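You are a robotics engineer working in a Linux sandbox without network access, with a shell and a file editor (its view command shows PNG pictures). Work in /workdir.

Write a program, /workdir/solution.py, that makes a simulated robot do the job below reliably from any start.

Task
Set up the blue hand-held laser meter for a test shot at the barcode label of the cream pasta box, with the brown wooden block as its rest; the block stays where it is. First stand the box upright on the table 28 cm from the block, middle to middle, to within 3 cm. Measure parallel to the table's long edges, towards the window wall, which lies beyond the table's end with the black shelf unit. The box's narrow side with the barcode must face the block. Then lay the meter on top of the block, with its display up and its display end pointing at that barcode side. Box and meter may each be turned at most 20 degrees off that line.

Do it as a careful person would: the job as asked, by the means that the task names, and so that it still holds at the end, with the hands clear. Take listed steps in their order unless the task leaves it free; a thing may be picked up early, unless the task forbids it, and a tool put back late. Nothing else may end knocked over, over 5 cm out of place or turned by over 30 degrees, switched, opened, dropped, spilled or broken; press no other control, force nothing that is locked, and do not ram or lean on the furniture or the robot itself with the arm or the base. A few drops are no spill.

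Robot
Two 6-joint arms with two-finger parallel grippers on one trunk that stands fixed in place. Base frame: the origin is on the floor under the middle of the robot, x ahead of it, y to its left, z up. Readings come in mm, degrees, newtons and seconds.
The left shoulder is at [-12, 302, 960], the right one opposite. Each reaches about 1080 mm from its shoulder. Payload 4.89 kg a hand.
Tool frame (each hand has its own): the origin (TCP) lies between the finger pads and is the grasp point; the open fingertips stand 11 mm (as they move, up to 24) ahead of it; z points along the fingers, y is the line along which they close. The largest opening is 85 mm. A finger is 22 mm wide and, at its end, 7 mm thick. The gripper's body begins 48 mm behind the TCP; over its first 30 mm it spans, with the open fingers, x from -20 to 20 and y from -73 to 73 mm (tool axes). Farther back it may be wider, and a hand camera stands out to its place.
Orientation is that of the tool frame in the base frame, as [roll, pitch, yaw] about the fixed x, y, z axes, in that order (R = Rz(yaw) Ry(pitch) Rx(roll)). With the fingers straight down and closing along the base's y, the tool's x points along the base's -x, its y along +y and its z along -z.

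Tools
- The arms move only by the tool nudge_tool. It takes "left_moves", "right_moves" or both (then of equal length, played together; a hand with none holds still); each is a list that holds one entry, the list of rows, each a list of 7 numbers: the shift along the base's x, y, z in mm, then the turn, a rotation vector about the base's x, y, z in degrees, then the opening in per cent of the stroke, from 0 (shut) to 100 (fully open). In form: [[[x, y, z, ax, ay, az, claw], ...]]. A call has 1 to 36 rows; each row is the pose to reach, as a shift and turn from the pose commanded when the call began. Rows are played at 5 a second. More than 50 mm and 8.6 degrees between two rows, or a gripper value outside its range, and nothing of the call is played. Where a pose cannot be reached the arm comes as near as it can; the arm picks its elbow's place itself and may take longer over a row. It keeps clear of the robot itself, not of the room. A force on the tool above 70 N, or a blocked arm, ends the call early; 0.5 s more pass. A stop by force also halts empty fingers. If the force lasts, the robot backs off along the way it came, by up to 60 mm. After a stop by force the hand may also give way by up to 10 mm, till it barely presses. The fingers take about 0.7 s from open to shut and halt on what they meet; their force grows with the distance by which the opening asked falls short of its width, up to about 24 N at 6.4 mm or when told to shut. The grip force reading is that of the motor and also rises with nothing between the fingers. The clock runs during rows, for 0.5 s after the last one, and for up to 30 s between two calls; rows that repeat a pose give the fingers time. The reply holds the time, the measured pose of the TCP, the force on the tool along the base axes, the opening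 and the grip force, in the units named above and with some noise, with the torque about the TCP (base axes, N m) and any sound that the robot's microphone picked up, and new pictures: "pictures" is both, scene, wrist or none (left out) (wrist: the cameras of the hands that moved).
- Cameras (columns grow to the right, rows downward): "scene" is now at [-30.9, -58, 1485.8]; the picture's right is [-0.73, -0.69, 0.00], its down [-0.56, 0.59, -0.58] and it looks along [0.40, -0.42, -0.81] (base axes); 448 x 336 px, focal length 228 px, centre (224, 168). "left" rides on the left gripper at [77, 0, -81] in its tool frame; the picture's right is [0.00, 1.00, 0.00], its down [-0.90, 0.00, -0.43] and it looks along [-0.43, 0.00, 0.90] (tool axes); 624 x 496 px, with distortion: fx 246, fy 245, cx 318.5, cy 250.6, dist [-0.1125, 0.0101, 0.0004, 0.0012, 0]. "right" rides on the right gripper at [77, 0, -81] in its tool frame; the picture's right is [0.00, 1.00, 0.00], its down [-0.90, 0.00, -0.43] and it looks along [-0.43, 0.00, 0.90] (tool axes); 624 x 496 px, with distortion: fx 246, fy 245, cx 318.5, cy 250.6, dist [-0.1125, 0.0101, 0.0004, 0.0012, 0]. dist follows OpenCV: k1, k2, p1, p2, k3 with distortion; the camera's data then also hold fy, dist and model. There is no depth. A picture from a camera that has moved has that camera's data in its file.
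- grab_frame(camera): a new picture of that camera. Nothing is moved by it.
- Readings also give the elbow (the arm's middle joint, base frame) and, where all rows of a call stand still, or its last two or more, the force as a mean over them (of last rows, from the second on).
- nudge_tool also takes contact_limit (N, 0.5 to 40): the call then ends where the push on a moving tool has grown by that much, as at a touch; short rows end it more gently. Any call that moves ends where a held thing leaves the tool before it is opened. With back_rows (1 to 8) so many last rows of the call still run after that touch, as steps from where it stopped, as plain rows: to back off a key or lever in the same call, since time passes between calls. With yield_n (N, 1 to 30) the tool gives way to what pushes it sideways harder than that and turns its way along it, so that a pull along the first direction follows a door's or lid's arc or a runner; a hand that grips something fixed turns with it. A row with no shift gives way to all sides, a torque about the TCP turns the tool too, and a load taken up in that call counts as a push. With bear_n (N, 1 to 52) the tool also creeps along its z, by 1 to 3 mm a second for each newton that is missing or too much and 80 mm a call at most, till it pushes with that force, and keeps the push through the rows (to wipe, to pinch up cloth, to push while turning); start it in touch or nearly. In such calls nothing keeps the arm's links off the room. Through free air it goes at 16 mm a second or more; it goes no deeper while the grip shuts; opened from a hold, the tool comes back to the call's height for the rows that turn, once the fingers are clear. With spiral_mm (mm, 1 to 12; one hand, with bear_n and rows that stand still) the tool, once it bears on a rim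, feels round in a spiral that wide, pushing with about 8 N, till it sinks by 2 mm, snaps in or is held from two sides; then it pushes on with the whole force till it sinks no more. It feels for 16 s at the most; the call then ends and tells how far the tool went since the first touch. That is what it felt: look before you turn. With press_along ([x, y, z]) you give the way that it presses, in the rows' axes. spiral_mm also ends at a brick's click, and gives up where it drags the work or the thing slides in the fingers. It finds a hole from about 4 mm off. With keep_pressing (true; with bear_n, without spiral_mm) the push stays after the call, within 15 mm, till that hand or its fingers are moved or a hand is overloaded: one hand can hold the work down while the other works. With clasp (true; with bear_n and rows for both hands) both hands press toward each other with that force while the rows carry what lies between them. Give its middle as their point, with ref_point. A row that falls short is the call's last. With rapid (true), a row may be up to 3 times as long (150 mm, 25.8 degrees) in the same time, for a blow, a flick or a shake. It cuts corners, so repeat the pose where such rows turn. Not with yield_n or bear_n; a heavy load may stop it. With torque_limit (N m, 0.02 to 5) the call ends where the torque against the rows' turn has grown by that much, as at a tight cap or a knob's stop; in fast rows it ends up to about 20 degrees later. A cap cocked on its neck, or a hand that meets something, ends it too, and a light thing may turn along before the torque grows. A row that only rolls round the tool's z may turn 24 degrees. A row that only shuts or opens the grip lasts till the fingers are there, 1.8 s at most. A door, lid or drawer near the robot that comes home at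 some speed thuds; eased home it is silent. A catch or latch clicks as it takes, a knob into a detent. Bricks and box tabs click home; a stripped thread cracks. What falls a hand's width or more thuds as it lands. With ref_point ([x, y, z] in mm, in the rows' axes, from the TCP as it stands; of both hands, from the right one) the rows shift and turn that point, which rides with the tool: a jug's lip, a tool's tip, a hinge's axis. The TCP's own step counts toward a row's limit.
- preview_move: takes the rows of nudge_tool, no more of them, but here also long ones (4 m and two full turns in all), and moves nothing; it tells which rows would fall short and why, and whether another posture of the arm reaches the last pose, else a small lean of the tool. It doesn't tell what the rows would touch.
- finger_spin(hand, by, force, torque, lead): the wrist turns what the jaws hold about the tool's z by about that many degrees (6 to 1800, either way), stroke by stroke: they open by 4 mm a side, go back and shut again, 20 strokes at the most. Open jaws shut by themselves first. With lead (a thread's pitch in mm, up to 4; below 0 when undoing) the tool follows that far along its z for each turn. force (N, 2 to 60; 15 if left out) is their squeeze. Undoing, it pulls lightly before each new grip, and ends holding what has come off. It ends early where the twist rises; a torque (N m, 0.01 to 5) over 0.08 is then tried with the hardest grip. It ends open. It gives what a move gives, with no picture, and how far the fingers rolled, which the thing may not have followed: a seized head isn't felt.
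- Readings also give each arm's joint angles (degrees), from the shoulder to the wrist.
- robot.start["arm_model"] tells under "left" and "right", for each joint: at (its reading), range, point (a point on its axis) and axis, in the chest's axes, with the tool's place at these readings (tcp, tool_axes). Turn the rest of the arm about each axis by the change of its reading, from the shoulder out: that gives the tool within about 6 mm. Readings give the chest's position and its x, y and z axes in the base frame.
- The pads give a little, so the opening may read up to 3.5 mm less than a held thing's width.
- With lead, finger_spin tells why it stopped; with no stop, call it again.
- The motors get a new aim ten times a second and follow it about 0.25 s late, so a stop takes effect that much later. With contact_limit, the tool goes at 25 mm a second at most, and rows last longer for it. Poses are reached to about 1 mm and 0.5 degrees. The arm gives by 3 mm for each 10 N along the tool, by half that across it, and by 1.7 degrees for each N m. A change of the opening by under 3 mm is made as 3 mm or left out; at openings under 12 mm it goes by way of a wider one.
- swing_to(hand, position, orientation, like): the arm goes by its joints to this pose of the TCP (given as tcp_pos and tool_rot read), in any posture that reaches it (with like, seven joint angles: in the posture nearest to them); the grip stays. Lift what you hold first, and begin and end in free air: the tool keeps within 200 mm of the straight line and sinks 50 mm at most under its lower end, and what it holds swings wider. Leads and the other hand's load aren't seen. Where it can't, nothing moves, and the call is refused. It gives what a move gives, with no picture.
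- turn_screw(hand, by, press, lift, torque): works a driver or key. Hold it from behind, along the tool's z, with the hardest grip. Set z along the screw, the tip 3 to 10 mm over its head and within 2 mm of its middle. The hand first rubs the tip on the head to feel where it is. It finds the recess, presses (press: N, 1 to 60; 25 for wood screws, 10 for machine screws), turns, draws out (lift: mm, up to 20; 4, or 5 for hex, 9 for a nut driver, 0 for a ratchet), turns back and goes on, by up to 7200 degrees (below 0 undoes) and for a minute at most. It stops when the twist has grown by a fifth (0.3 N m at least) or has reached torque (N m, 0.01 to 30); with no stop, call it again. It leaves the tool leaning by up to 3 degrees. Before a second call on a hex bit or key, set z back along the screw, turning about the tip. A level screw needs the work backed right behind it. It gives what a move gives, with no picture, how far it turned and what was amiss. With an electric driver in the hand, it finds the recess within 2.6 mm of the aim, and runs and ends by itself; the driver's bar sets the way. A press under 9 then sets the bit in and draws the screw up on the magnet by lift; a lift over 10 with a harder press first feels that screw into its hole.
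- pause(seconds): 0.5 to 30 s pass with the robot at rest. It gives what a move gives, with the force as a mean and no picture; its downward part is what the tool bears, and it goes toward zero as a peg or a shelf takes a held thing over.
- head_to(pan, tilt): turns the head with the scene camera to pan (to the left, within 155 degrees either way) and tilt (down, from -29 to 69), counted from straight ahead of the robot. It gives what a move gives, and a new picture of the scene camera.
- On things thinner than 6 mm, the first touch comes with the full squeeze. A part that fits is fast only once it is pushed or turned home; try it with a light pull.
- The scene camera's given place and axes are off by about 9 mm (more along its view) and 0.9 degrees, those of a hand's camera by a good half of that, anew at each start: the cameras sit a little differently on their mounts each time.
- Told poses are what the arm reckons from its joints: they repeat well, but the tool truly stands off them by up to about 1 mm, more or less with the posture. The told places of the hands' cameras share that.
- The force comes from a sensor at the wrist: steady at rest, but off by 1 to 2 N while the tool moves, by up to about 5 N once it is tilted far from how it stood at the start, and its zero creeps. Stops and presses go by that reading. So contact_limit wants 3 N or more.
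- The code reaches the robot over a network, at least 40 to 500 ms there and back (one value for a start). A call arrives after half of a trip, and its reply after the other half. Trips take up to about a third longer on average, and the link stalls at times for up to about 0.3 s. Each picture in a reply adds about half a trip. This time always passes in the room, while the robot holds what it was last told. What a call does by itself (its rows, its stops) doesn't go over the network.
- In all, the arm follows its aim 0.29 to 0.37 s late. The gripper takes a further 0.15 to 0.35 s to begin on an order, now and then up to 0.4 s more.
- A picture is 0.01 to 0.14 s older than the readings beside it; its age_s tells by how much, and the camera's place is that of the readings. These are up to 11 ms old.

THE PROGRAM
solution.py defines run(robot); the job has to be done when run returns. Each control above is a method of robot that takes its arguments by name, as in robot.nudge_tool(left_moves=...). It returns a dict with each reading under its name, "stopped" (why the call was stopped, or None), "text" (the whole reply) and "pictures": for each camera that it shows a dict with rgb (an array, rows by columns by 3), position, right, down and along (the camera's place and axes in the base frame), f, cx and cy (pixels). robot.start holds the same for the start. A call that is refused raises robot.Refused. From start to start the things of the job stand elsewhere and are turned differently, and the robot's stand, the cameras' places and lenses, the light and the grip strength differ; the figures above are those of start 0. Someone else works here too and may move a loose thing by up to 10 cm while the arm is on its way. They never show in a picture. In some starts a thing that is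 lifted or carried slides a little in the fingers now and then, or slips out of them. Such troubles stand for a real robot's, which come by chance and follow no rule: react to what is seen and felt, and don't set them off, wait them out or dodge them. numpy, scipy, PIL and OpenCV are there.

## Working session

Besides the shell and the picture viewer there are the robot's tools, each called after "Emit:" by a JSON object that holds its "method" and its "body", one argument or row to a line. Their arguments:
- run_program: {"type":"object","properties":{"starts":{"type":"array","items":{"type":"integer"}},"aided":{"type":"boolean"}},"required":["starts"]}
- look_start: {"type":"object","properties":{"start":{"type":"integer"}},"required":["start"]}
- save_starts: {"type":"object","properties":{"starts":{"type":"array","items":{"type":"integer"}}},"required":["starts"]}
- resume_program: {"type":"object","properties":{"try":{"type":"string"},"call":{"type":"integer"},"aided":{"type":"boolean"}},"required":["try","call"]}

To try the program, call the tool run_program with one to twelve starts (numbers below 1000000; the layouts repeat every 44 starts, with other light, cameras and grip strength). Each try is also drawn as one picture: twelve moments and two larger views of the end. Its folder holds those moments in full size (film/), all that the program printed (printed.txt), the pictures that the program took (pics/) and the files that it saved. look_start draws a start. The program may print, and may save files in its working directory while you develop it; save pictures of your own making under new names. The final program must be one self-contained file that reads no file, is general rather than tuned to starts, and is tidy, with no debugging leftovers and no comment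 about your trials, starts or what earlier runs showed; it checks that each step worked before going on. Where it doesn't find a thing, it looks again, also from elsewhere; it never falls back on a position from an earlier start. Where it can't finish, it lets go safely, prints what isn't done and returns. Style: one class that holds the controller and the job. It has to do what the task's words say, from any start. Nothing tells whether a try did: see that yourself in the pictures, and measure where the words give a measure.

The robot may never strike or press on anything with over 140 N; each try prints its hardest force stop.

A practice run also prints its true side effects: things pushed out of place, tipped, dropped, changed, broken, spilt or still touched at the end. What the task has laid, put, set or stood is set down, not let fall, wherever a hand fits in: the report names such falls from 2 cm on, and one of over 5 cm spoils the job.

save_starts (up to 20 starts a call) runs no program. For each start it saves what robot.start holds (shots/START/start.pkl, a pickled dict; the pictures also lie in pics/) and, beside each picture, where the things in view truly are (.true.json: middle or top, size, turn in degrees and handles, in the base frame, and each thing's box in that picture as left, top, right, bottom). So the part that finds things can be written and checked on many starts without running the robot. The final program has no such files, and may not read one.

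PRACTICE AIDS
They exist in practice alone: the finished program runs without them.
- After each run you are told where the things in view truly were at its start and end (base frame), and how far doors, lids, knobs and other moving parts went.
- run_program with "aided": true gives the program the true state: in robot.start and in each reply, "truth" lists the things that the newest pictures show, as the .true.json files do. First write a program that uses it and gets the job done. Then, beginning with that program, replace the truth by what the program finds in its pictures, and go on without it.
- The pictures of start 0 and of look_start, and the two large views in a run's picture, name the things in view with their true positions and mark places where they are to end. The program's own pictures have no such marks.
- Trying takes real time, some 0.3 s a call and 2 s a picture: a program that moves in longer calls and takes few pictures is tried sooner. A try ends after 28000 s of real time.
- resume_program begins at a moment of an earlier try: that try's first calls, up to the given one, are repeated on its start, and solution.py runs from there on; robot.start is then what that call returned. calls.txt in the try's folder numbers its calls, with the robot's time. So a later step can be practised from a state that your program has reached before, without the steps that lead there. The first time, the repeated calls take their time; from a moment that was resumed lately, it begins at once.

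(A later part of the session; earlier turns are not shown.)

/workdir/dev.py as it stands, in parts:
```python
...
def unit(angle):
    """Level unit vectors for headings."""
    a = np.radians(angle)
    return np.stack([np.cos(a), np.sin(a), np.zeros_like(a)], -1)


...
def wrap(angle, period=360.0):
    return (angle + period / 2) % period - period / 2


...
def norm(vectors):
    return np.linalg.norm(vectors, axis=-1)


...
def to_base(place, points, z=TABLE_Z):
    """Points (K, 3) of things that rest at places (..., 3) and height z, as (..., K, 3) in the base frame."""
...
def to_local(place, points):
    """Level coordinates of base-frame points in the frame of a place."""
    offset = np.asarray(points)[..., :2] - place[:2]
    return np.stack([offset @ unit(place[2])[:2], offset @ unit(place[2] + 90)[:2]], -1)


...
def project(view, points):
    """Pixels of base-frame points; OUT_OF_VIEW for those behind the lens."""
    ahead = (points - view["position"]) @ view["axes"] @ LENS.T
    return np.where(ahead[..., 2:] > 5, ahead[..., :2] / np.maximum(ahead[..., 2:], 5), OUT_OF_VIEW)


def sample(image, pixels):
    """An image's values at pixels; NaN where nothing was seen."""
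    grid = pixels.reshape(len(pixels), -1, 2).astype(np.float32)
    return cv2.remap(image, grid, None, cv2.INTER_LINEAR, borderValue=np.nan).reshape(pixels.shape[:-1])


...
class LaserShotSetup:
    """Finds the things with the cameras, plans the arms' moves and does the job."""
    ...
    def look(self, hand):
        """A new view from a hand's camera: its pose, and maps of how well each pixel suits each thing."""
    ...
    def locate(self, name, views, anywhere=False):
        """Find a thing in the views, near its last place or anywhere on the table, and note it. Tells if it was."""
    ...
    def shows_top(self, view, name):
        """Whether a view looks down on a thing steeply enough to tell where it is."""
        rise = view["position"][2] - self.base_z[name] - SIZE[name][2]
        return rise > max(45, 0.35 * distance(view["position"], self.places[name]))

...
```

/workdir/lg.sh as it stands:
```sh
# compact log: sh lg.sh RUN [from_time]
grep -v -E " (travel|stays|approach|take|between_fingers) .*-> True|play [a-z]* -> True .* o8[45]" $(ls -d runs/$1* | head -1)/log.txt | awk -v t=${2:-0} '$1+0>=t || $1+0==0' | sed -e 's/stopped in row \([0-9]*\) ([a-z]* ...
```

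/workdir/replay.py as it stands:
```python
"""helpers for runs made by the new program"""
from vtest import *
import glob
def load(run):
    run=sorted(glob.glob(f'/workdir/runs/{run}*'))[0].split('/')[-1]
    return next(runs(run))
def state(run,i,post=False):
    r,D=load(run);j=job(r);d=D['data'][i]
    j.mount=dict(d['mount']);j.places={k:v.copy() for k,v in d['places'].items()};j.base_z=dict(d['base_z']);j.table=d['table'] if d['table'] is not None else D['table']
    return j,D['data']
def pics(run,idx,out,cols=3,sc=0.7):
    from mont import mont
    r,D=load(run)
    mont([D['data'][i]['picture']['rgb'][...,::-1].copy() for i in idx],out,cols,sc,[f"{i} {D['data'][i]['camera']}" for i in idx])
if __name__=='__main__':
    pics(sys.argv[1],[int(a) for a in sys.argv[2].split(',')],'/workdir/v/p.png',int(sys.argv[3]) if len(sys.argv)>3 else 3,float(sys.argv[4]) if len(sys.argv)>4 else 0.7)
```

Emit:
{"method": "run_program", "body": {
  "starts": [220,221,222,223,224,225,226,227,228,229,230,231],
  "aided": true
}}

```text
start 220: the program ran to its end; ended at 162 s after 66 calls; force stops 0; side effects: none; picture: runs/021_start220/film.png
truly, at the start (base frame, mm): pasta box middle [306.0, -889.0, 860.0], turned -160.0 degrees; dining table top [750.0, -720.0, 765.0], turned 90.0 degrees; laser distance meter middle [398.0, -575.0, 778.0], turned -82.0 degrees; wooden trivet middle [603.0, -292.0, 782.0], turned 90.0 degrees; distance meter measure button middle [396.0, -563.0, 794.0], slid to -0.0 (shut 0.0, open 3.0); distance meter clear button middle [393.0, -537.0, 794.0], slid to -0.0 (shut 0.0, open 3.0)
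truly, at the end (base frame, mm): pasta box middle [602.0, -572.0, 860.0], turned 90.0 degrees; laser distance meter middle [602.0, -292.0, 813.0], turned -90.0 degrees; wooden trivet middle [603.0, -292.0, 782.0], turned 90.0 degrees
truly, parts that move: distance meter measure button slides from 0 (shut) to 3 (open) mm: -0 at the start, -0 to -0 on the way, -0 at the end; distance meter clear button slides from 0 (shut) to 3 (open) mm: -0 at the start, -0 to -0 on the way, -0 at the end
['Done: the box stands in line with the block, and the meter lies on the block, aimed at the barcode.'] t 162.2 plans 2 pics 24

start 221: the program ran to its end; ended at 207 s after 108 calls; force stops 0; side effects: none; picture: runs/021_start221/film.png
truly, at the start (base frame, mm): pasta box middle [660.0, -242.0, 860.0], turned -115.0 degrees; dining table top [1075.0, -14.0, 765.0], turned 135.0 degrees; laser distance meter middle [448.0, 117.0, 778.0], turned 32.0 degrees; wooden trivet middle [585.0, -70.0, 782.0], turned 135.0 degrees; distance meter measure button middle [438.0, 111.0, 794.0], slid to -0.0 (shut 0.0, open 3.0); distance meter clear button middle [416.0, 97.0, 794.0], slid to -0.0 (shut 0.0, open 3.0)
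truly, at the end (base frame, mm): pasta box middle [783.0, -270.0, 860.0], turned 135.0 degrees; dining table top [1075.0, -14.0, 765.0], turned 135.0 degrees; laser distance meter middle [583.0, -69.0, 813.0], turned -45.0 degrees; wooden trivet middle [585.0, -70.0, 782.0], turned 135.0 degrees
truly, parts that move: distance meter measure button slides from 0 (shut) to 3 (open) mm: -0 at the start, -0 to -0 on the way, -0 at the end; distance meter clear button slides from 0 (shut) to 3 (open) mm: -0 at the start, -0 to -0 on the way, -0 at the end
['Done: the box stands in line with the block, and the meter lies on the block, aimed at the barcode.'] t 206.5 plans 6 pics 39

start 222: the program ran to its end; ended at 149 s after 64 calls; force stops 0; side effects: none; picture: runs/021_start222/film.png
truly, at the start (base frame, mm): pasta box middle [578.0, -148.0, 860.0], turned -115.0 degrees; dining table top [1075.0, -14.0, 765.0], turned 135.0 degrees; laser distance meter middle [368.0, 165.0, 778.0], turned -110.0 degrees; wooden trivet middle [713.0, 78.0, 782.0], turned 135.0 degrees; distance meter clear button middle [381.0, 201.0, 794.0], slid to -0.0 (shut 0.0, open 3.0); distance meter measure button middle [372.0, 177.0, 794.0], slid to -0.0 (shut 0.0, open 3.0)
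truly, at the end (base frame, mm): pasta box middle [910.0, -121.0, 860.0], turned 135.0 degrees; dining table top [1075.0, -14.0, 765.0], turned 135.0 degrees; laser distance meter middle [713.0, 78.0, 813.0], turned -45.0 degrees; wooden trivet middle [713.0, 78.0, 782.0], turned 135.0 degrees
truly, parts that move: distance meter clear button slides from 0 (shut) to 3 (open) mm: -0 at the start, -0 to -0 on the way, -0 at the end; distance meter measure button slides from 0 (shut) to 3 (open) mm: -0 at the start, -0 to -0 on the way, -0 at the end
['Done: the box stands in line with the block, and the meter lies on the block, aimed at the barcode.'] t 148.7 plans 2 pics 23

start 223: the program ran to its end; ended at 237 s after 111 calls; force stops 0; side effects: none; picture: runs/021_start223/film.png
truly, at the start (base frame, mm): pasta box middle [904.0, -289.0, 860.0], turned -115.0 degrees; dining table top [1075.0, -14.0, 765.0], turned 135.0 degrees; laser distance meter middle [518.0, -62.0, 778.0], turned -103.0 degrees; wooden trivet middle [711.0, 199.0, 782.0], turned 135.0 degrees; distance meter clear button middle [526.0, -25.0, 794.0], slid to -0.0 (shut 0.0, open 3.0); distance meter measure button middle [520.0, -51.0, 794.0], slid to -0.0 (shut 0.0, open 3.0)
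truly, at the end (base frame, mm): pasta box middle [905.0, 4.0, 860.0], turned 135.0 degrees; dining table top [1075.0, -14.0, 765.0], turned 135.0 degrees; laser distance meter middle [711.0, 199.0, 813.0], turned -45.0 degrees; wooden trivet middle [711.0, 199.0, 782.0], turned 135.0 degrees
truly, parts that move: distance meter clear button slides from 0 (shut) to 3 (open) mm: -0 at the start, -0 to -0 on the way, -0 at the end; distance meter measure button slides from 0 (shut) to 3 (open) mm: -0 at the start, -0 to -0 on the way, -0 at the end
['Done: the box stands in line with the block, and the meter lies on the block, aimed at the barcode.'] t 236.9 plans 6 pics 40

start 224: the program ran to its end; ended at 142 s after 63 calls; force stops 0; side effects: none; picture: runs/021_start224/film.png
truly, at the start (base frame, mm): pasta box middle [557.0, -137.0, 860.0], turned -115.0 degrees; dining table top [1075.0, -14.0, 765.0], turned 135.0 degrees; laser distance meter middle [701.0, 250.0, 778.0], turned 29.0 degrees; wooden trivet middle [570.0, 17.0, 782.0], turned 135.0 degrees; distance meter clear button middle [668.0, 232.0, 794.0], slid to -0.0 (shut 0.0, open 3.0); distance meter measure button middle [691.0, 244.0, 794.0], slid to -0.0 (shut 0.0, open 3.0)
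truly, at the end (base frame, mm): pasta box middle [766.0, -179.0, 860.0], turned 136.0 degrees; dining table top [1075.0, -14.0, 765.0], turned 135.0 degrees; laser distance meter middle [569.0, 16.0, 813.0], turned -45.0 degrees; wooden trivet middle [570.0, 17.0, 782.0], turned 135.0 degrees
truly, parts that move: distance meter clear button slides from 0 (shut) to 3 (open) mm: -0 at the start, -0 to -0 on the way, -0 at the end; distance meter measure button slides from 0 (shut) to 3 (open) mm: -0 at the start, -0 to -0 on the way, -0 at the end
['Done: the box stands in line with the block, and the meter lies on the block, aimed at the barcode.'] t 142.1 plans 2 pics 23

start 225: the program ran to its end; ended at 271 s after 123 calls; force stops 0; side effects: none; picture: runs/021_start225/film.png
truly, at the start (base frame, mm): pasta box middle [858.0, -240.0, 860.0], turned -115.0 degrees; dining table top [1075.0, -14.0, 765.0], turned 135.0 degrees; laser distance meter middle [649.0, -21.0, 778.0], turned 175.0 degrees; wooden trivet middle [719.0, 159.0, 782.0], turned 135.0 degrees; distance meter measure button middle [661.0, -22.0, 794.0], slid to -0.0 (shut 0.0, open 3.0); distance meter clear button middle [687.0, -24.0, 794.0], slid to -0.0 (shut 0.0, open 3.0); blue-rimmed plate middle [963.0, 467.0, 805.0], turned 133.0 degrees; blue-rimmed plate middle [962.0, 466.0, 799.0], turned 135.0 degrees; blue-rimmed plate middle [962.0, 467.0, 792.0], turned 135.0 degrees
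truly, at the end (base frame, mm): pasta box middle [917.0, -42.0, 860.0], turned 135.0 degrees; dining table top [1075.0, -14.0, 765.0], turned 135.0 degrees; laser distance meter middle [721.0, 159.0, 813.0], turned -45.0 degrees; wooden trivet middle [719.0, 159.0, 782.0], turned 135.0 degrees
truly, parts that move: distance meter measure button slides from 0 (shut) to 3 (open) mm: -0 at the start, -0 to -0 on the way, -0 at the end; distance meter clear button slides from 0 (shut) to 3 (open) mm: -0 at the start, -0 to -0 on the way, -0 at the end
['Done: the box stands in line with the block, and the meter lies on the block, aimed at the barcode.'] t 270.8 plans 6 pics 45

start 226: the program ran to its end; ended at 149 s after 66 calls; force stops 0; side effects: none; picture: runs/021_start226/film.png
truly, at the start (base frame, mm): pasta box middle [780.0, 40.0, 860.0], turned -115.0 degrees; dining table top [1075.0, -14.0, 765.0], turned 135.0 degrees; laser distance meter middle [583.0, 95.0, 778.0], turned 58.0 degrees; wooden trivet middle [793.0, 317.0, 782.0], turned 135.0 degrees; distance meter clear button middle [563.0, 63.0, 794.0], slid to -0.0 (shut 0.0, open 3.0); distance meter measure button middle [577.0, 85.0, 794.0], slid to -0.0 (shut 0.0, open 3.0); blue-rimmed plate middle [963.0, 467.0, 805.0], turned 133.0 degrees; blue-rimmed plate middle [962.0, 466.0, 799.0], turned 135.0 degrees; blue-rimmed plate middle [962.0, 467.0, 792.0], turned 135.0 degrees; blue-rimmed plate middle [965.0, 468.0, 786.0], turned 135.0 degrees; blue-rimmed plate middle [965.0, 468.0, 780.0], turned 134.0 degrees; blue-rimmed plate middle [965.0, 468.0, 773.0], turned 135.0 degrees
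truly, at the end (base frame, mm): pasta box middle [988.0, 120.0, 860.0], turned 140.0 degrees; dining table top [1075.0, -14.0, 765.0], turned 135.0 degrees; laser distance meter middle [793.0, 316.0, 813.0], turned -46.0 degrees; wooden trivet middle [793.0, 317.0, 782.0], turned 135.0 degrees
truly, parts that move: distance meter clear button slides from 0 (shut) to 3 (open) mm: -0 at the start, -0 to -0 on the way, -0 at the end; distance meter measure button slides from 0 (shut) to 3 (open) mm: -0 at the start, -0 to -0 on the way, -0 at the end
['Done: the box stands in line with the block, and the meter lies on the block, aimed at the barcode.'] t 148.8 plans 2 pics 24

start 227: the program ran to its end; ended at 267 s after 143 calls; force stops 0; side effects: none; picture: runs/021_start227/film.png
truly, at the start (base frame, mm): pasta box middle [409.0, -663.0, 860.0], turned -160.0 degrees; dining table top [750.0, -720.0, 765.0], turned 90.0 degrees; laser distance meter middle [322.0, -178.0, 778.0], turned -114.0 degrees; wooden trivet middle [642.0, -398.0, 782.0], turned 90.0 degrees; distance meter clear button middle [337.0, -143.0, 794.0], slid to -0.0 (shut 0.0, open 3.0); distance meter measure button middle [327.0, -167.0, 794.0], slid to -0.0 (shut 0.0, open 3.0)
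truly, at the end (base frame, mm): pasta box middle [633.0, -675.0, 860.0], turned 92.0 degrees; laser distance meter middle [641.0, -398.0, 813.0], turned -92.0 degrees; wooden trivet middle [642.0, -398.0, 782.0], turned 90.0 degrees
truly, parts that move: distance meter clear button slides from 0 (shut) to 3 (open) mm: -0 at the start, -0 to -0 on the way, -0 at the end; distance meter measure button slides from 0 (shut) to 3 (open) mm: -0 at the start, -0 to -0 on the way, -0 at the end
['Done: the box stands in line with the block, and the meter lies on the block, aimed at the barcode.'] t 266.7 plans 9 pics 52

start 228: the program ran to its end; ended at 152 s after 67 calls; force stops 0; side effects: none; picture: runs/021_start228/film.png
truly, at the start (base frame, mm): pasta box middle [721.0, -211.0, 860.0], turned -115.0 degrees; dining table top [1075.0, -14.0, 765.0], turned 135.0 degrees; laser distance meter middle [332.0, 81.0, 778.0], turned -171.0 degrees; wooden trivet middle [856.0, 33.0, 782.0], turned 135.0 degrees; distance meter clear button middle [369.0, 87.0, 794.0], slid to -0.0 (shut 0.0, open 3.0); distance meter measure button middle [343.0, 83.0, 794.0], slid to -0.0 (shut 0.0, open 3.0)
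truly, at the end (base frame, mm): pasta box middle [1050.0, -170.0, 860.0], turned 145.0 degrees; dining table top [1075.0, -14.0, 765.0], turned 135.0 degrees; laser distance meter middle [856.0, 33.0, 813.0], turned -49.0 degrees; wooden trivet middle [856.0, 33.0, 782.0], turned 135.0 degrees
truly, parts that move: distance meter clear button slides from 0 (shut) to 3 (open) mm: -0 at the start, -0 to -0 on the way, -0 at the end; distance meter measure button slides from 0 (shut) to 3 (open) mm: -0 at the start, -0 to -0 on the way, -0 at the end
['Done: the box stands in line with the block, and the meter lies on the block, aimed at the barcode.'] t 151.7 plans 2 pics 24

start 229: the program ran to its end; ended at 165 s after 68 calls; force stops 0; side effects: none; picture: runs/021_start229/film.png
truly, at the start (base frame, mm): pasta box middle [542.0, -102.0, 860.0], turned -115.0 degrees; dining table top [1075.0, -14.0, 765.0], turned 135.0 degrees; laser distance meter middle [465.0, 265.0, 778.0], turned -160.0 degrees; wooden trivet middle [668.0, 118.0, 782.0], turned 135.0 degrees; distance meter clear button middle [500.0, 278.0, 794.0], slid to -0.0 (shut 0.0, open 3.0); distance meter measure button middle [476.0, 269.0, 794.0], slid to -0.0 (shut 0.0, open 3.0)
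truly, at the end (base frame, mm): pasta box middle [864.0, -82.0, 860.0], turned 135.0 degrees; dining table top [1075.0, -14.0, 765.0], turned 135.0 degrees; laser distance meter middle [669.0, 118.0, 813.0], turned -45.0 degrees; wooden trivet middle [668.0, 118.0, 782.0], turned 135.0 degrees
truly, parts that move: distance meter clear button slides from 0 (shut) to 3 (open) mm: -0 at the start, -0 to -0 on the way, -0 at the end; distance meter measure button slides from 0 (shut) to 3 (open) mm: -0 at the start, -0 to -0 on the way, -0 at the end
['Done: the box stands in line with the block, and the meter lies on the block, aimed at the barcode.'] t 165.1 plans 2 pics 23

start 230: the program ran to its end; ended at 215 s after 99 calls; force stops 0; side effects: none; picture: runs/021_start230/film.png
truly, at the start (base frame, mm): pasta box middle [463.0, -565.0, 860.0], turned -160.0 degrees; dining table top [750.0, -720.0, 765.0], turned 90.0 degrees; laser distance meter middle [370.0, -241.0, 778.0], turned -5.0 degrees; wooden trivet middle [713.0, -191.0, 782.0], turned 90.0 degrees; distance meter measure button middle [358.0, -240.0, 794.0], slid to -0.0 (shut 0.0, open 3.0); distance meter clear button middle [332.0, -238.0, 794.0], slid to -0.0 (shut 0.0, open 3.0)
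truly, at the end (base frame, mm): pasta box middle [712.0, -468.0, 860.0], turned 90.0 degrees; dining table top [750.0, -720.0, 765.0], turned 90.0 degrees; laser distance meter middle [711.0, -189.0, 813.0], turned -90.0 degrees; wooden trivet middle [713.0, -191.0, 782.0], turned 90.0 degrees
truly, parts that move: distance meter measure button slides from 0 (shut) to 3 (open) mm: -0 at the start, -0 to -0 on the way, -0 at the end; distance meter clear button slides from 0 (shut) to 3 (open) mm: -0 at the start, -0 to -0 on the way, -0 at the end
['Done: the box stands in line with the block, and the meter lies on the block, aimed at the barcode.'] t 215.3 plans 5 pics 34

start 231: the program ran to its end; ended at 163 s after 80 calls; force stops 0; side effects: none; picture: runs/021_start231/film.png
truly, at the start (base frame, mm): pasta box middle [605.0, 8.0, 860.0], turned -115.0 degrees; dining table top [1075.0, -14.0, 765.0], turned 135.0 degrees; laser distance meter middle [308.0, 258.0, 778.0], turned -156.0 degrees; wooden trivet middle [732.0, 308.0, 782.0], turned 135.0 degrees; distance meter clear button middle [342.0, 274.0, 794.0], slid to -0.0 (shut 0.0, open 3.0); distance meter measure button middle [319.0, 263.0, 794.0], slid to -0.0 (shut 0.0, open 3.0)
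truly, at the end (base frame, mm): pasta box middle [927.0, 109.0, 860.0], turned 135.0 degrees; dining table top [1075.0, -14.0, 765.0], turned 135.0 degrees; laser distance meter middle [730.0, 308.0, 813.0], turned -45.0 degrees; wooden trivet middle [732.0, 308.0, 782.0], turned 135.0 degrees
truly, parts that move: distance meter clear button slides from 0 (shut) to 3 (open) mm: -0 at the start, -0 to -0 on the way, -0 at the end; distance meter measure button slides from 0 (shut) to 3 (open) mm: -0 at the start, -0 to -0 on the way, -0 at the end
['Done: the box stands in line with the block, and the meter lies on the block, aimed at the barcode.'] t 162.6 plans 2 pics 31
```

```bash
cd /workdir && python3 ev.py 021; sh lg.sh 021_start231 0 | grep -v -E "play|claw" | cut -c1-230 | head -50
```

```text
021_start220 nobo#5 |NOPLAN t927 |NOPLAN t829
021_start221 |NOPLAN t949 |NOPLAN |NOPLAN |NOPLAN t927 |NOPLAN out@162.5 |NOPLAN t834
021_start222 |NOPLAN t934 |NOPLAN t828
021_start223 |NOPLAN t949 nobo#12 |NOPLAN t932 nobo#17 |NOPLAN moved |NOPLAN out@167.9 |NOPLAN out@187.1 |NOPLAN t827
021_start224 |NOPLAN t927 |NOPLAN t827
021_start225 |NOPLAN nobo#12 |NOPLAN nobo#17 |NOPLAN nobo#22 |NOPLAN t949 nobo#27 |NOPLAN t930 nobo#33 |NOPLAN t827
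021_start226 |NOPLAN t930 nobo#12 |NOPLAN t827
021_start227 |NOPLAN |NOPLAN t946 |NOPLAN t946 |NOPLAN t944 |NOPLAN out@161.6 nome#31 |NOPLAN out@182.5 |NOPLAN out@201.8 |NOPLAN out@219.6 |NOPLAN t828
021_start228 |NOPLAN t923 nobo#12 |NOPLAN t827
021_start229 |NOPLAN t930 |NOPLAN t827
021_start230 |NOPLAN t945 |NOPLAN t926 |NOPLAN moved |NOPLAN out@153.1 |NOPLAN t827
021_start231 |NOPLAN t929 |NOPLAN t829
  16.0 true_cameras -> 0.65 ({'left': [4.9, 0.9, 5.5, 0.4, 0.1, -0.1], 'right': [-1.8, -0.5, 1.1, 0.3, -0.1, -0.0]}, {}, None)
  16.0 true_cameras -> 0.82 ({'left': [5.9, 1.2, 4.6, 0.6, -0.3, 0.1], 'right': [-1.9, -1.0, 0.9, 0.2, -0.1, 0.1]}, {}, [1056.6, -12.7, 134.8])
  16.0 find_table -> True [1056.6, -12.7, 134.8]
  27.7 contrast_towards -> 0.44 
  27.7 contrast_towards -> 2.45 
  27.7 locate box -> True #5 [602.4, 8.0, 65.2] 765.0
  27.7 locate block -> True #5 [728.1, 307.0, 134.6] 765.0
  27.7 locate meter -> True #5 [306.4, 259.5, 204.6] 765.0
  27.7 true_cameras -> 0.82 ({'left': [5.6, 1.6, 3.3, 0.5, -0.1, 0.2], 'right': [-1.9, -1.2, 1.2, 0.1, -0.1, -0.1]}, {'box': [602.3, 8.1, 65.3], 'block': [728.7, 307.8, 134.9], 'meter': [306.4, 258.7,
  27.7 viewpoint box -> ['left', [-47.5, 46.9, 42.8, -15.7, 32.8, -117.4], [500.0, -214.1, 1096.2]] 
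  39.1 locate box -> True #6 [604.2, 10.5, 64.8] 765.0
  39.1 read_side -> [244.77, True, True] None
  39.1 viewpoint block -> ['left', [6.1, 61.8, 69.7, -3.0, -4.0, -53.7], [713.9, 282.1, 1121.2]] 
  43.5 locate block -> True #7 [730.3, 307.5, 135.0] 765.0
  43.5 viewpoint meter -> ['left', [-5.0, 112.7, 123.4, -5.0, -0.4, -5.0], [276.8, 258.7, 1116.7]] 
  47.5 locate meter -> True #8 [306.8, 258.6, 204.3] 765.0
  47.5 plan box -> {'hand': 'left', 'grip': [180.0, 10.0, 0.0, 164.0, 85.0, 0.3], 'cost': 1.96, 'choice': [0, 3]} 
  51.6 locate box -> True #9 [603.0, 9.0, 244.9] 765.0
  53.8 locate box -> True #10 [603.3, 8.9, 244.9] 765.0
  84.7 locate box -> True #12 [928.5, 107.6, -224.7] 765.0
  84.7 viewpoint box -> ['left', [1.4, 61.6, 77.4, 26.8, -25.0, 40.0], [754.6, 279.6, 1096.2]] 
  87.5 locate box -> True #13 [929.1, 106.2, -225.5] 765.0
  87.5 read_side -> [-225.55, False, True] None
  87.5 viewpoint box -> ['left', [-15.8, 74.5, 99.9, 43.5, 7.1, -7.4], [599.0, 138.3, 1101.0]] 
  90.6 locate box -> True #14 [929.5, 108.7, -225.4] 765.0
  90.6 read_side -> [-225.39, False, True] None
  90.6 viewpoint box -> ['left', [1.7, 61.3, 76.8, 26.3, -25.5, 41.0], [757.7, 282.9, 1096.2]] 
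  93.9 locate box -> True #15 [928.4, 107.0, -225.3] 765.0
  93.9 read_side -> [-225.33, False, True] None
  96.1 locate box -> True #16 [924.8, 113.4, -223.2] 765.0
  96.1 viewpoint box -> ['left', [1.5, 62.6, 79.2, 27.3, -24.4, 38.7], [746.5, 280.8, 1096.2]] 
  98.1 locate box -> True #17 [928.3, 107.0, -225.3] 765.0
  98.1 read_side -> [-225.29, True, True] None
  98.1 viewpoint block -> ['left', [-0.7, 56.5, 61.1, -4.4, 2.4, 29.2], [704.6, 322.3, 1121.2]] 
 101.3 locate block -> True #18 [730.7, 307.9, 134.8] 765.0
 101.3 viewpoint meter -> ['left', [-5.0, 112.7, 123.4, -5.0, -0.4, -5.0], [277.1, 258.6, 1116.7]] 
 105.4 locate meter -> True #19 [307.1, 258.2, 204.3] 765.0
 105.4 plan meter -> {'hand': 'left', 'grip': [180.0, -24.0, 0.0, 29.0, 85.0, 1.6], 'cost': 3.95, 'choice': [0, 9]} 
 110.3 locate meter -> True #20 [306.9, 258.4, 204.3] 765.0
 112.8 locate meter -> True #21 [307.0, 258.4, 204.2] 765.0
 135.4 locate meter -> True #23 [728.1, 306.8, -405.1] 800.0
 135.4 viewpoint box -> ['left', [1.5, 61.4, 77.1, 26.4, -25.4, 40.7], [756.2, 280.8, 1096.2]] 
 143.0 locate box -> True #24 [928.1, 107.1, -225.3] 765.0
 143.0 read_side -> [-225.3, False, True] None
 143.0 viewpoint box -> ['left', [-16.0, 74.6, 100.0, 43.5, 7.4, -7.7], [597.8, 137.7, 1101.0]] 
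 146.3 locate box -> True #25 [929.5, 108.4, -225.4] 765.0
 146.3 read_side -> [-225.45, False, True] None
 146.3 viewpoint box -> ['left', [1.7, 61.2, 76.8, 26.3, -25.5, 41.1], [757.9, 282.7, 1096.2]] 
 149.6 locate box -> True #26 [928.9, 106.4, -225.3] 765.0
 149.6 read_side -> [-225.27, False, True] None
```

```bash
cd /workdir && sh lg.sh 021_start227 60 | grep -E "play|plan|locate|stays|between" | cut -c1-170 | head -70
```

```text
  61.0 play right -> True  [408.8, -663.0, 943.2] F[-0.7, -1.2, 0.0] o55.2 g21.8
  65.7 locate box -> True #12 [408.0, -662.8, -159.4] 765.0
  65.7 plan box -> {'hand': 'right', 'grip': [180.0, 0.0, 0.0, 161.0, 85.0, 0.0], 'cost': 0.38, 'choice': [1, 1]} 
  68.2 locate box -> True #13 [407.8, -662.6, -159.5] 765.0
  70.5 locate box -> True #14 [408.2, -662.8, -159.4] 765.0
  78.5 play right -> True  [407.9, -663.0, 943.4] F[0.0, -0.2, -4.8] o55.2 g31.1
  82.7 play right -> True  [486.5, -667.4, 944.3] F[-0.2, -0.2, -4.9] o55.2 g31.4
  86.8 play right -> True  [562.6, -672.4, 943.8] F[-0.3, 0.0, -5.1] o55.2 g31.5
  89.2 play right -> False TOUCH7  [593.4, -673.1, 946.2] F[0.7, 0.6, 0.6] o56.4 g0.6
  93.9 locate box -> True #16 [594.5, -671.9, -248.4] 765.0
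  93.9 plan box -> {'hand': 'right', 'grip': [180.0, 0.0, 0.0, 161.0, 85.0, 0.0], 'cost': 0.14, 'choice': [1, 1]} 
  96.5 locate box -> True #17 [594.3, -671.5, -248.3] 765.0
  98.8 locate box -> True #18 [594.8, -671.9, -248.3] 765.0
 106.8 play right -> True  [595.0, -672.4, 943.3] F[0.2, 0.1, -5.0] o55.2 g31.6
 108.1 play right -> False TOUCH3  [599.0, -672.3, 946.4] F[0.8, 0.5, 0.9] o56.4 g0.6
 112.8 locate box -> True #20 [601.3, -673.4, -250.2] 765.0
 112.8 plan box -> {'hand': 'right', 'grip': [180.0, 0.0, 0.0, 161.0, 85.0, 0.0], 'cost': 0.14, 'choice': [1, 1]} 
 115.3 locate box -> True #21 [600.7, -672.8, -250.1] 765.0
 117.7 locate box -> True #22 [601.2, -673.1, -250.2] 765.0
 125.8 play right -> True  [601.5, -673.8, 942.5] F[0.0, 0.1, -5.5] o55.2 g30.9
 128.3 play right -> False TOUCH9  [633.4, -675.3, 944.5] F[-1.0, 0.8, 0.9] o56.4 g0.8
 133.0 locate box -> True #24 [634.0, -674.6, -267.1] 765.0
 136.2 locate box -> True #25 [633.3, -676.6, -267.8] 765.0
 139.8 locate block -> True #26 [640.5, -397.4, 90.1] 765.0
 144.0 locate meter -> True #27 [320.2, -178.7, 246.6] 765.0
 144.0 plan meter -> {'hand': 'right', 'grip': [180.0, -12.0, 0.0, 28.0, 85.0, 0.6], 'cost': 1.86, 'choice': [1, 5]} 
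 148.1 locate meter -> True #28 [321.7, -178.8, 246.6] 765.0
 150.6 locate meter -> True #29 [321.4, -178.2, 246.5] 765.0
 157.9 play right -> True  [321.9, -177.9, 825.1] F[-0.6, -0.5, 0.0] o48.0 g32.3
 161.6 play right -> False stopped in row 16 (right hand): the held thing left the tool; the commanded pose is now the measured [648.1, -219.3, 837.1] F[-0.3, -0.4, 1.2] 
 166.4 locate meter -> False #31 [648.2, -219.5, -92.5] 765.0
 169.4 locate meter -> True #32 [590.8, -185.6, 261.7] 765.0
 169.4 plan meter -> {'hand': 'right', 'grip': [180.0, 0.0, 0.0, 27.0, 85.0, 0.0], 'cost': 0.63, 'choice': [1, 1]} 
 172.5 locate meter -> True #33 [590.1, -184.9, 262.2] 765.0
 175.1 locate meter -> True #34 [590.1, -184.5, 262.3] 765.0
 182.5 play right -> False stopped in row 4 (right hand): the held thing left the tool; the commanded pose is now the measured  [589.7, -184.1, 824.0] F[0.0, 0.3, 0.0] o3
 187.0 locate meter -> True #36 [588.7, -185.4, -97.3] 765.0
 187.0 plan meter -> {'hand': 'right', 'grip': [180.0, 0.0, 0.0, 27.0, 85.0, 0.0], 'cost': 0.63, 'choice': [1, 1]} 
 189.6 locate meter -> True #37 [588.8, -185.4, -97.4] 765.0
 192.4 locate meter -> True #38 [588.7, -185.2, -97.2] 765.0
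 200.0 play right -> True  [588.6, -185.2, 823.4] F[0.4, 0.6, -1.4] o48.0 g31.4
 201.8 play right -> False stopped in row 6 (right hand): the held thing left the tool; the commanded pose is now the measured  [648.3, -211.5, 831.2] F[0.5, 0.2, 0.0] o3
 206.5 locate meter -> True #40 [619.3, -167.1, 273.0] 765.0
 206.5 plan meter -> {'hand': 'right', 'grip': [180.0, 0.0, 0.0, 27.0, 85.0, 0.0], 'cost': 0.65, 'choice': [1, 1]} 
 209.1 locate meter -> True #41 [619.0, -167.7, 272.9] 765.0
 211.8 locate meter -> True #42 [618.9, -167.3, 273.0] 765.0
 219.6 play right -> False stopped in row 4 (right hand): the held thing left the tool; the commanded pose is now the measured  [619.3, -167.4, 824.1] F[0.6, 0.7, 0.0] o3
 224.4 locate meter -> True #44 [614.8, -169.3, -446.4] 765.0
 224.4 plan meter -> {'hand': 'right', 'grip': [0.0, 0.0, 0.0, 27.0, 85.0, 0.0], 'cost': 0.65, 'choice': [1, 0]} 
 231.9 locate meter -> True #45 [614.4, -168.8, -446.4] 765.0
 234.5 locate meter -> True #46 [614.9, -169.2, -446.4] 765.0
 242.1 play right -> True  [614.6, -169.1, 823.5] F[0.3, 0.5, -1.4] o48.0 g32.1
 245.6 play right -> True  [640.0, -397.4, 859.1] F[0.1, 1.0, -1.2] o48.0 g32.1
 248.2 play right -> False TOUCH10 [640.1, -396.7, 827.9] F[0.1, 0.6, -0.2] o48.0 g31.9
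 252.7 locate meter -> True #48 [641.1, -398.7, 267.5] 800.0
 256.5 locate box -> True #49 [633.2, -677.0, -267.6] 765.0
 260.1 locate block -> True #50 [640.7, -397.4, 90.0] 765.0
 261.9 locate meter -> True #51 [639.0, -397.3, 267.6] 800.0
```

```bash
cd /workdir && sed -i "s/.\*'end_z': (\\\\d+).\*'cost'/.*()'cost'/" ev.py && python3 ev.py 021 | head -3; cat > side.py <<'E'
"""collect rectified box sides from all recorded runs"""
import pickle,sys,glob,numpy as np,cv2,dev as N
class R:
    Refused=Exception
    def __init__(s,start): s.start=start
    def grab_frame(s,camera): return {'pictures':{camera:s.pic}}
def one(f):
    run=f.split('/')[-2];out=[]
    try: D=pickle.load(open(f,'rb'))
    except Exception: return out
    st=pickle.load(open(f"shots/{int(run.split('start')[1])%44}/start.pkl",'rb'));r=R(st);j=N.LaserShotSetup(r)
    for i,d in enumerate(D['data']):
        if i<6 or 'box' not in d['places'] or not d.get('truth'): continue
        t=[x for x in d['truth'] if x['name']=='pasta box']
        if not t: continue
        t=t[0];cam=np.array(d['picture']['position']);c=np.array(t['centre'])
        if np.linalg.norm(cam-c)>520: continue
        j.mount=dict(d['mount']);j.table=d['table'];j.places={k:p.copy() for k,p in d['places'].items()};j.base_z=dict(d['base_z'])
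        r.pic=d['picture'];j.reply=d['reply'];v=j.look(d['camera'])
        if np.linalg.norm(j.places['box'][:2]-c[:2])>25: continue
        place=j.places['box'];yaw=place[2]+180*(N.to_local(place,v['position'])[0]<0)
        tw=v['position']-N.to_base(np.r_[place[:2],yaw],np.array([[61.,0,0]]))[0]
        if tw@N.unit(yaw)<0.25*N.norm(tw): continue
        top=j.shows_top(v,'box')
        if top and not j.locate('box',[v]): continue
        place=j.places['box'];yaw=place[2]+180*(N.to_local(place,v['position'])[0]<0)
        across,up=np.meshgrid(np.arange(-32,33),np.arange(-10,190))
        face=N.to_base(np.r_[place[:2],yaw],np.c_[np.full(up.size,61.),across.ravel(),up.ravel()])
        light=N.sample(v['light'],N.project(v,face).reshape(*up.shape,2))
        if np.isnan(light[10:135,10:-10]).any(): continue
        out.append(dict(run=run,i=i,light=light,label=abs(N.wrap(yaw-t['yaw']))<90,top=top,cos=tw@N.unit(yaw)/N.norm(tw),dist=N.norm(tw)))
    return out
if __name__=='__main__':
    import multiprocessing as mp
    fs=sorted(f for r in sys.argv[1:] for f in glob.glob(f'runs/{r}*/data.pkl'))
    with mp.Pool(2) as p: out=sum(p.map(one,fs,1),[])
    pickle.dump(out,open('v/sides.pkl','wb'));print(len(out))
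E
OMP_NUM_THREADS=1 timeout 570 python3 side.py 013 014 015 016 017 018 019 020 021; python3 replay.py 021_start231 6,13,14 3 0.8
```

```text
021_start220 nobo#5 |Br0 t927 |Mr-12 t829
021_start221 |Br0 t949 |Br0 |Br0 |Br0 t927 |Ml0 out@162.5 |Ml0 t834
021_start222 |Br20 t934 |Mr0 t828
530
```

View /workdir/v/p.png

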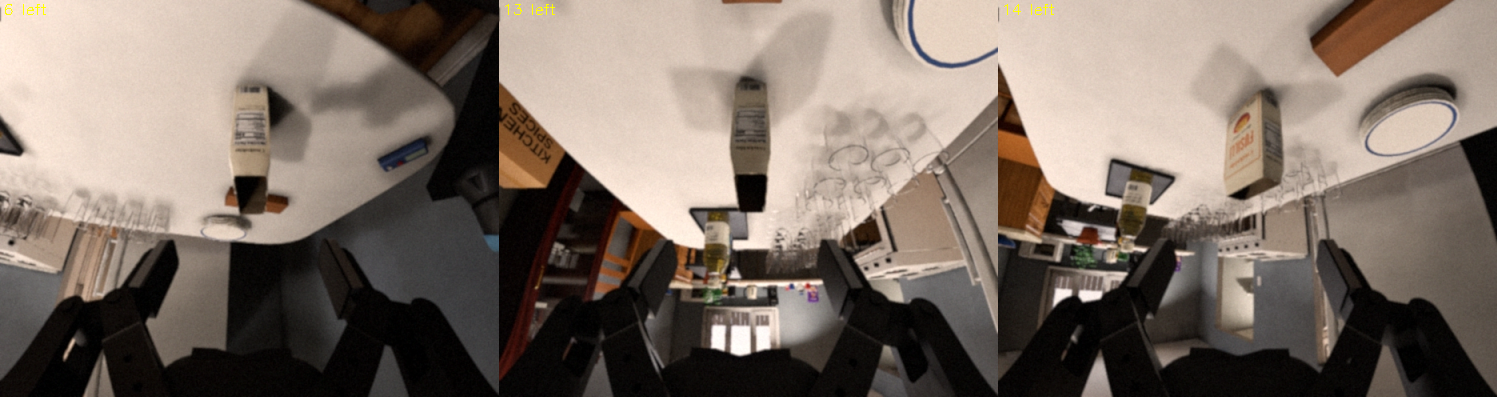

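```bash
cd /workdir && cat > side2.py <<'E'
import pickle,numpy as np,cv2
S=pickle.load(open('v/sides.pkl','rb'))
def old(s):
    light=s['light'][10:135,10:-10]
    ink=(1-light/(cv2.morphologyEx(light,cv2.MORPH_CLOSE,np.ones((27,9)))+1e-3))[:,8:-8]
    return ink[38:54].mean(),ink[14:30].mean(),ink[82:122].mean()
for s in S: s['o']=old(s);s['b']=s['o'][1]-s['o'][0];s['l']=(s['o'][2]-s['o'][0])/s['b']
def show(L,out):
    ims=[]
    for s in L:
        im=np.nan_to_num(s['light'])[::-1];im=np.clip(im/np.percentile(im[60:190,12:-12],95)*230,0,255).astype(np.uint8);im=cv2.cvtColor(cv2.resize(im,None,fx=1.6,fy=1.6),cv2.COLOR_GRAY2BGR)
        cv2.putText(im,f"{s['run'].split('start')[1]}#{s['i']}",(0,12),0,.45,(0,255,255));cv2.putText(im,f"{s['b']:.2f} {s['l']:.2f}",(0,28),0,.45,(0,0,255));ims.append(im)
    cv2.imwrite(out,np.vstack([np.hstack(ims[k:k+14]) for k in range(0,len(ims),14)]))
if __name__=='__main__':
    for top in (True,False):
        for lab in (True,False):
            T=[s for s in S if s['top']==top and s['label']==lab and s['cos']>.3]
            if T: print(top,lab,len(T),'bar',np.percentile([s['b'] for s in T],[0,2,10,50,100]).round(2),'lab',np.percentile([s['l'] for s in T],[0,2,10,50,90,98,100]).round(2))
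    T=sorted([s for s in S if s['cos']>.3],key=lambda s:s['b'])
    U=sorted([s for s in S if not s['label'] and s['cos']>.3],key=lambda s:-s['l'])
    show(T[:22]+T[250:252]+U[:4],'v/p.png')
E
python3 side2.py
```

```text
True True 320 bar [0.09 0.13 0.16 0.23 0.37] lab [0.21 0.27 0.34 0.5  0.67 0.83 1.07]
True False 40 bar [0.11 0.12 0.14 0.18 0.25] lab [0.   0.   0.01 0.02 0.03 0.04 0.05]
False True 166 bar [-0.09 -0.03  0.1   0.27  0.41] lab [-9.43 -4.68  0.38  0.55  0.88  3.32 12.13]
```

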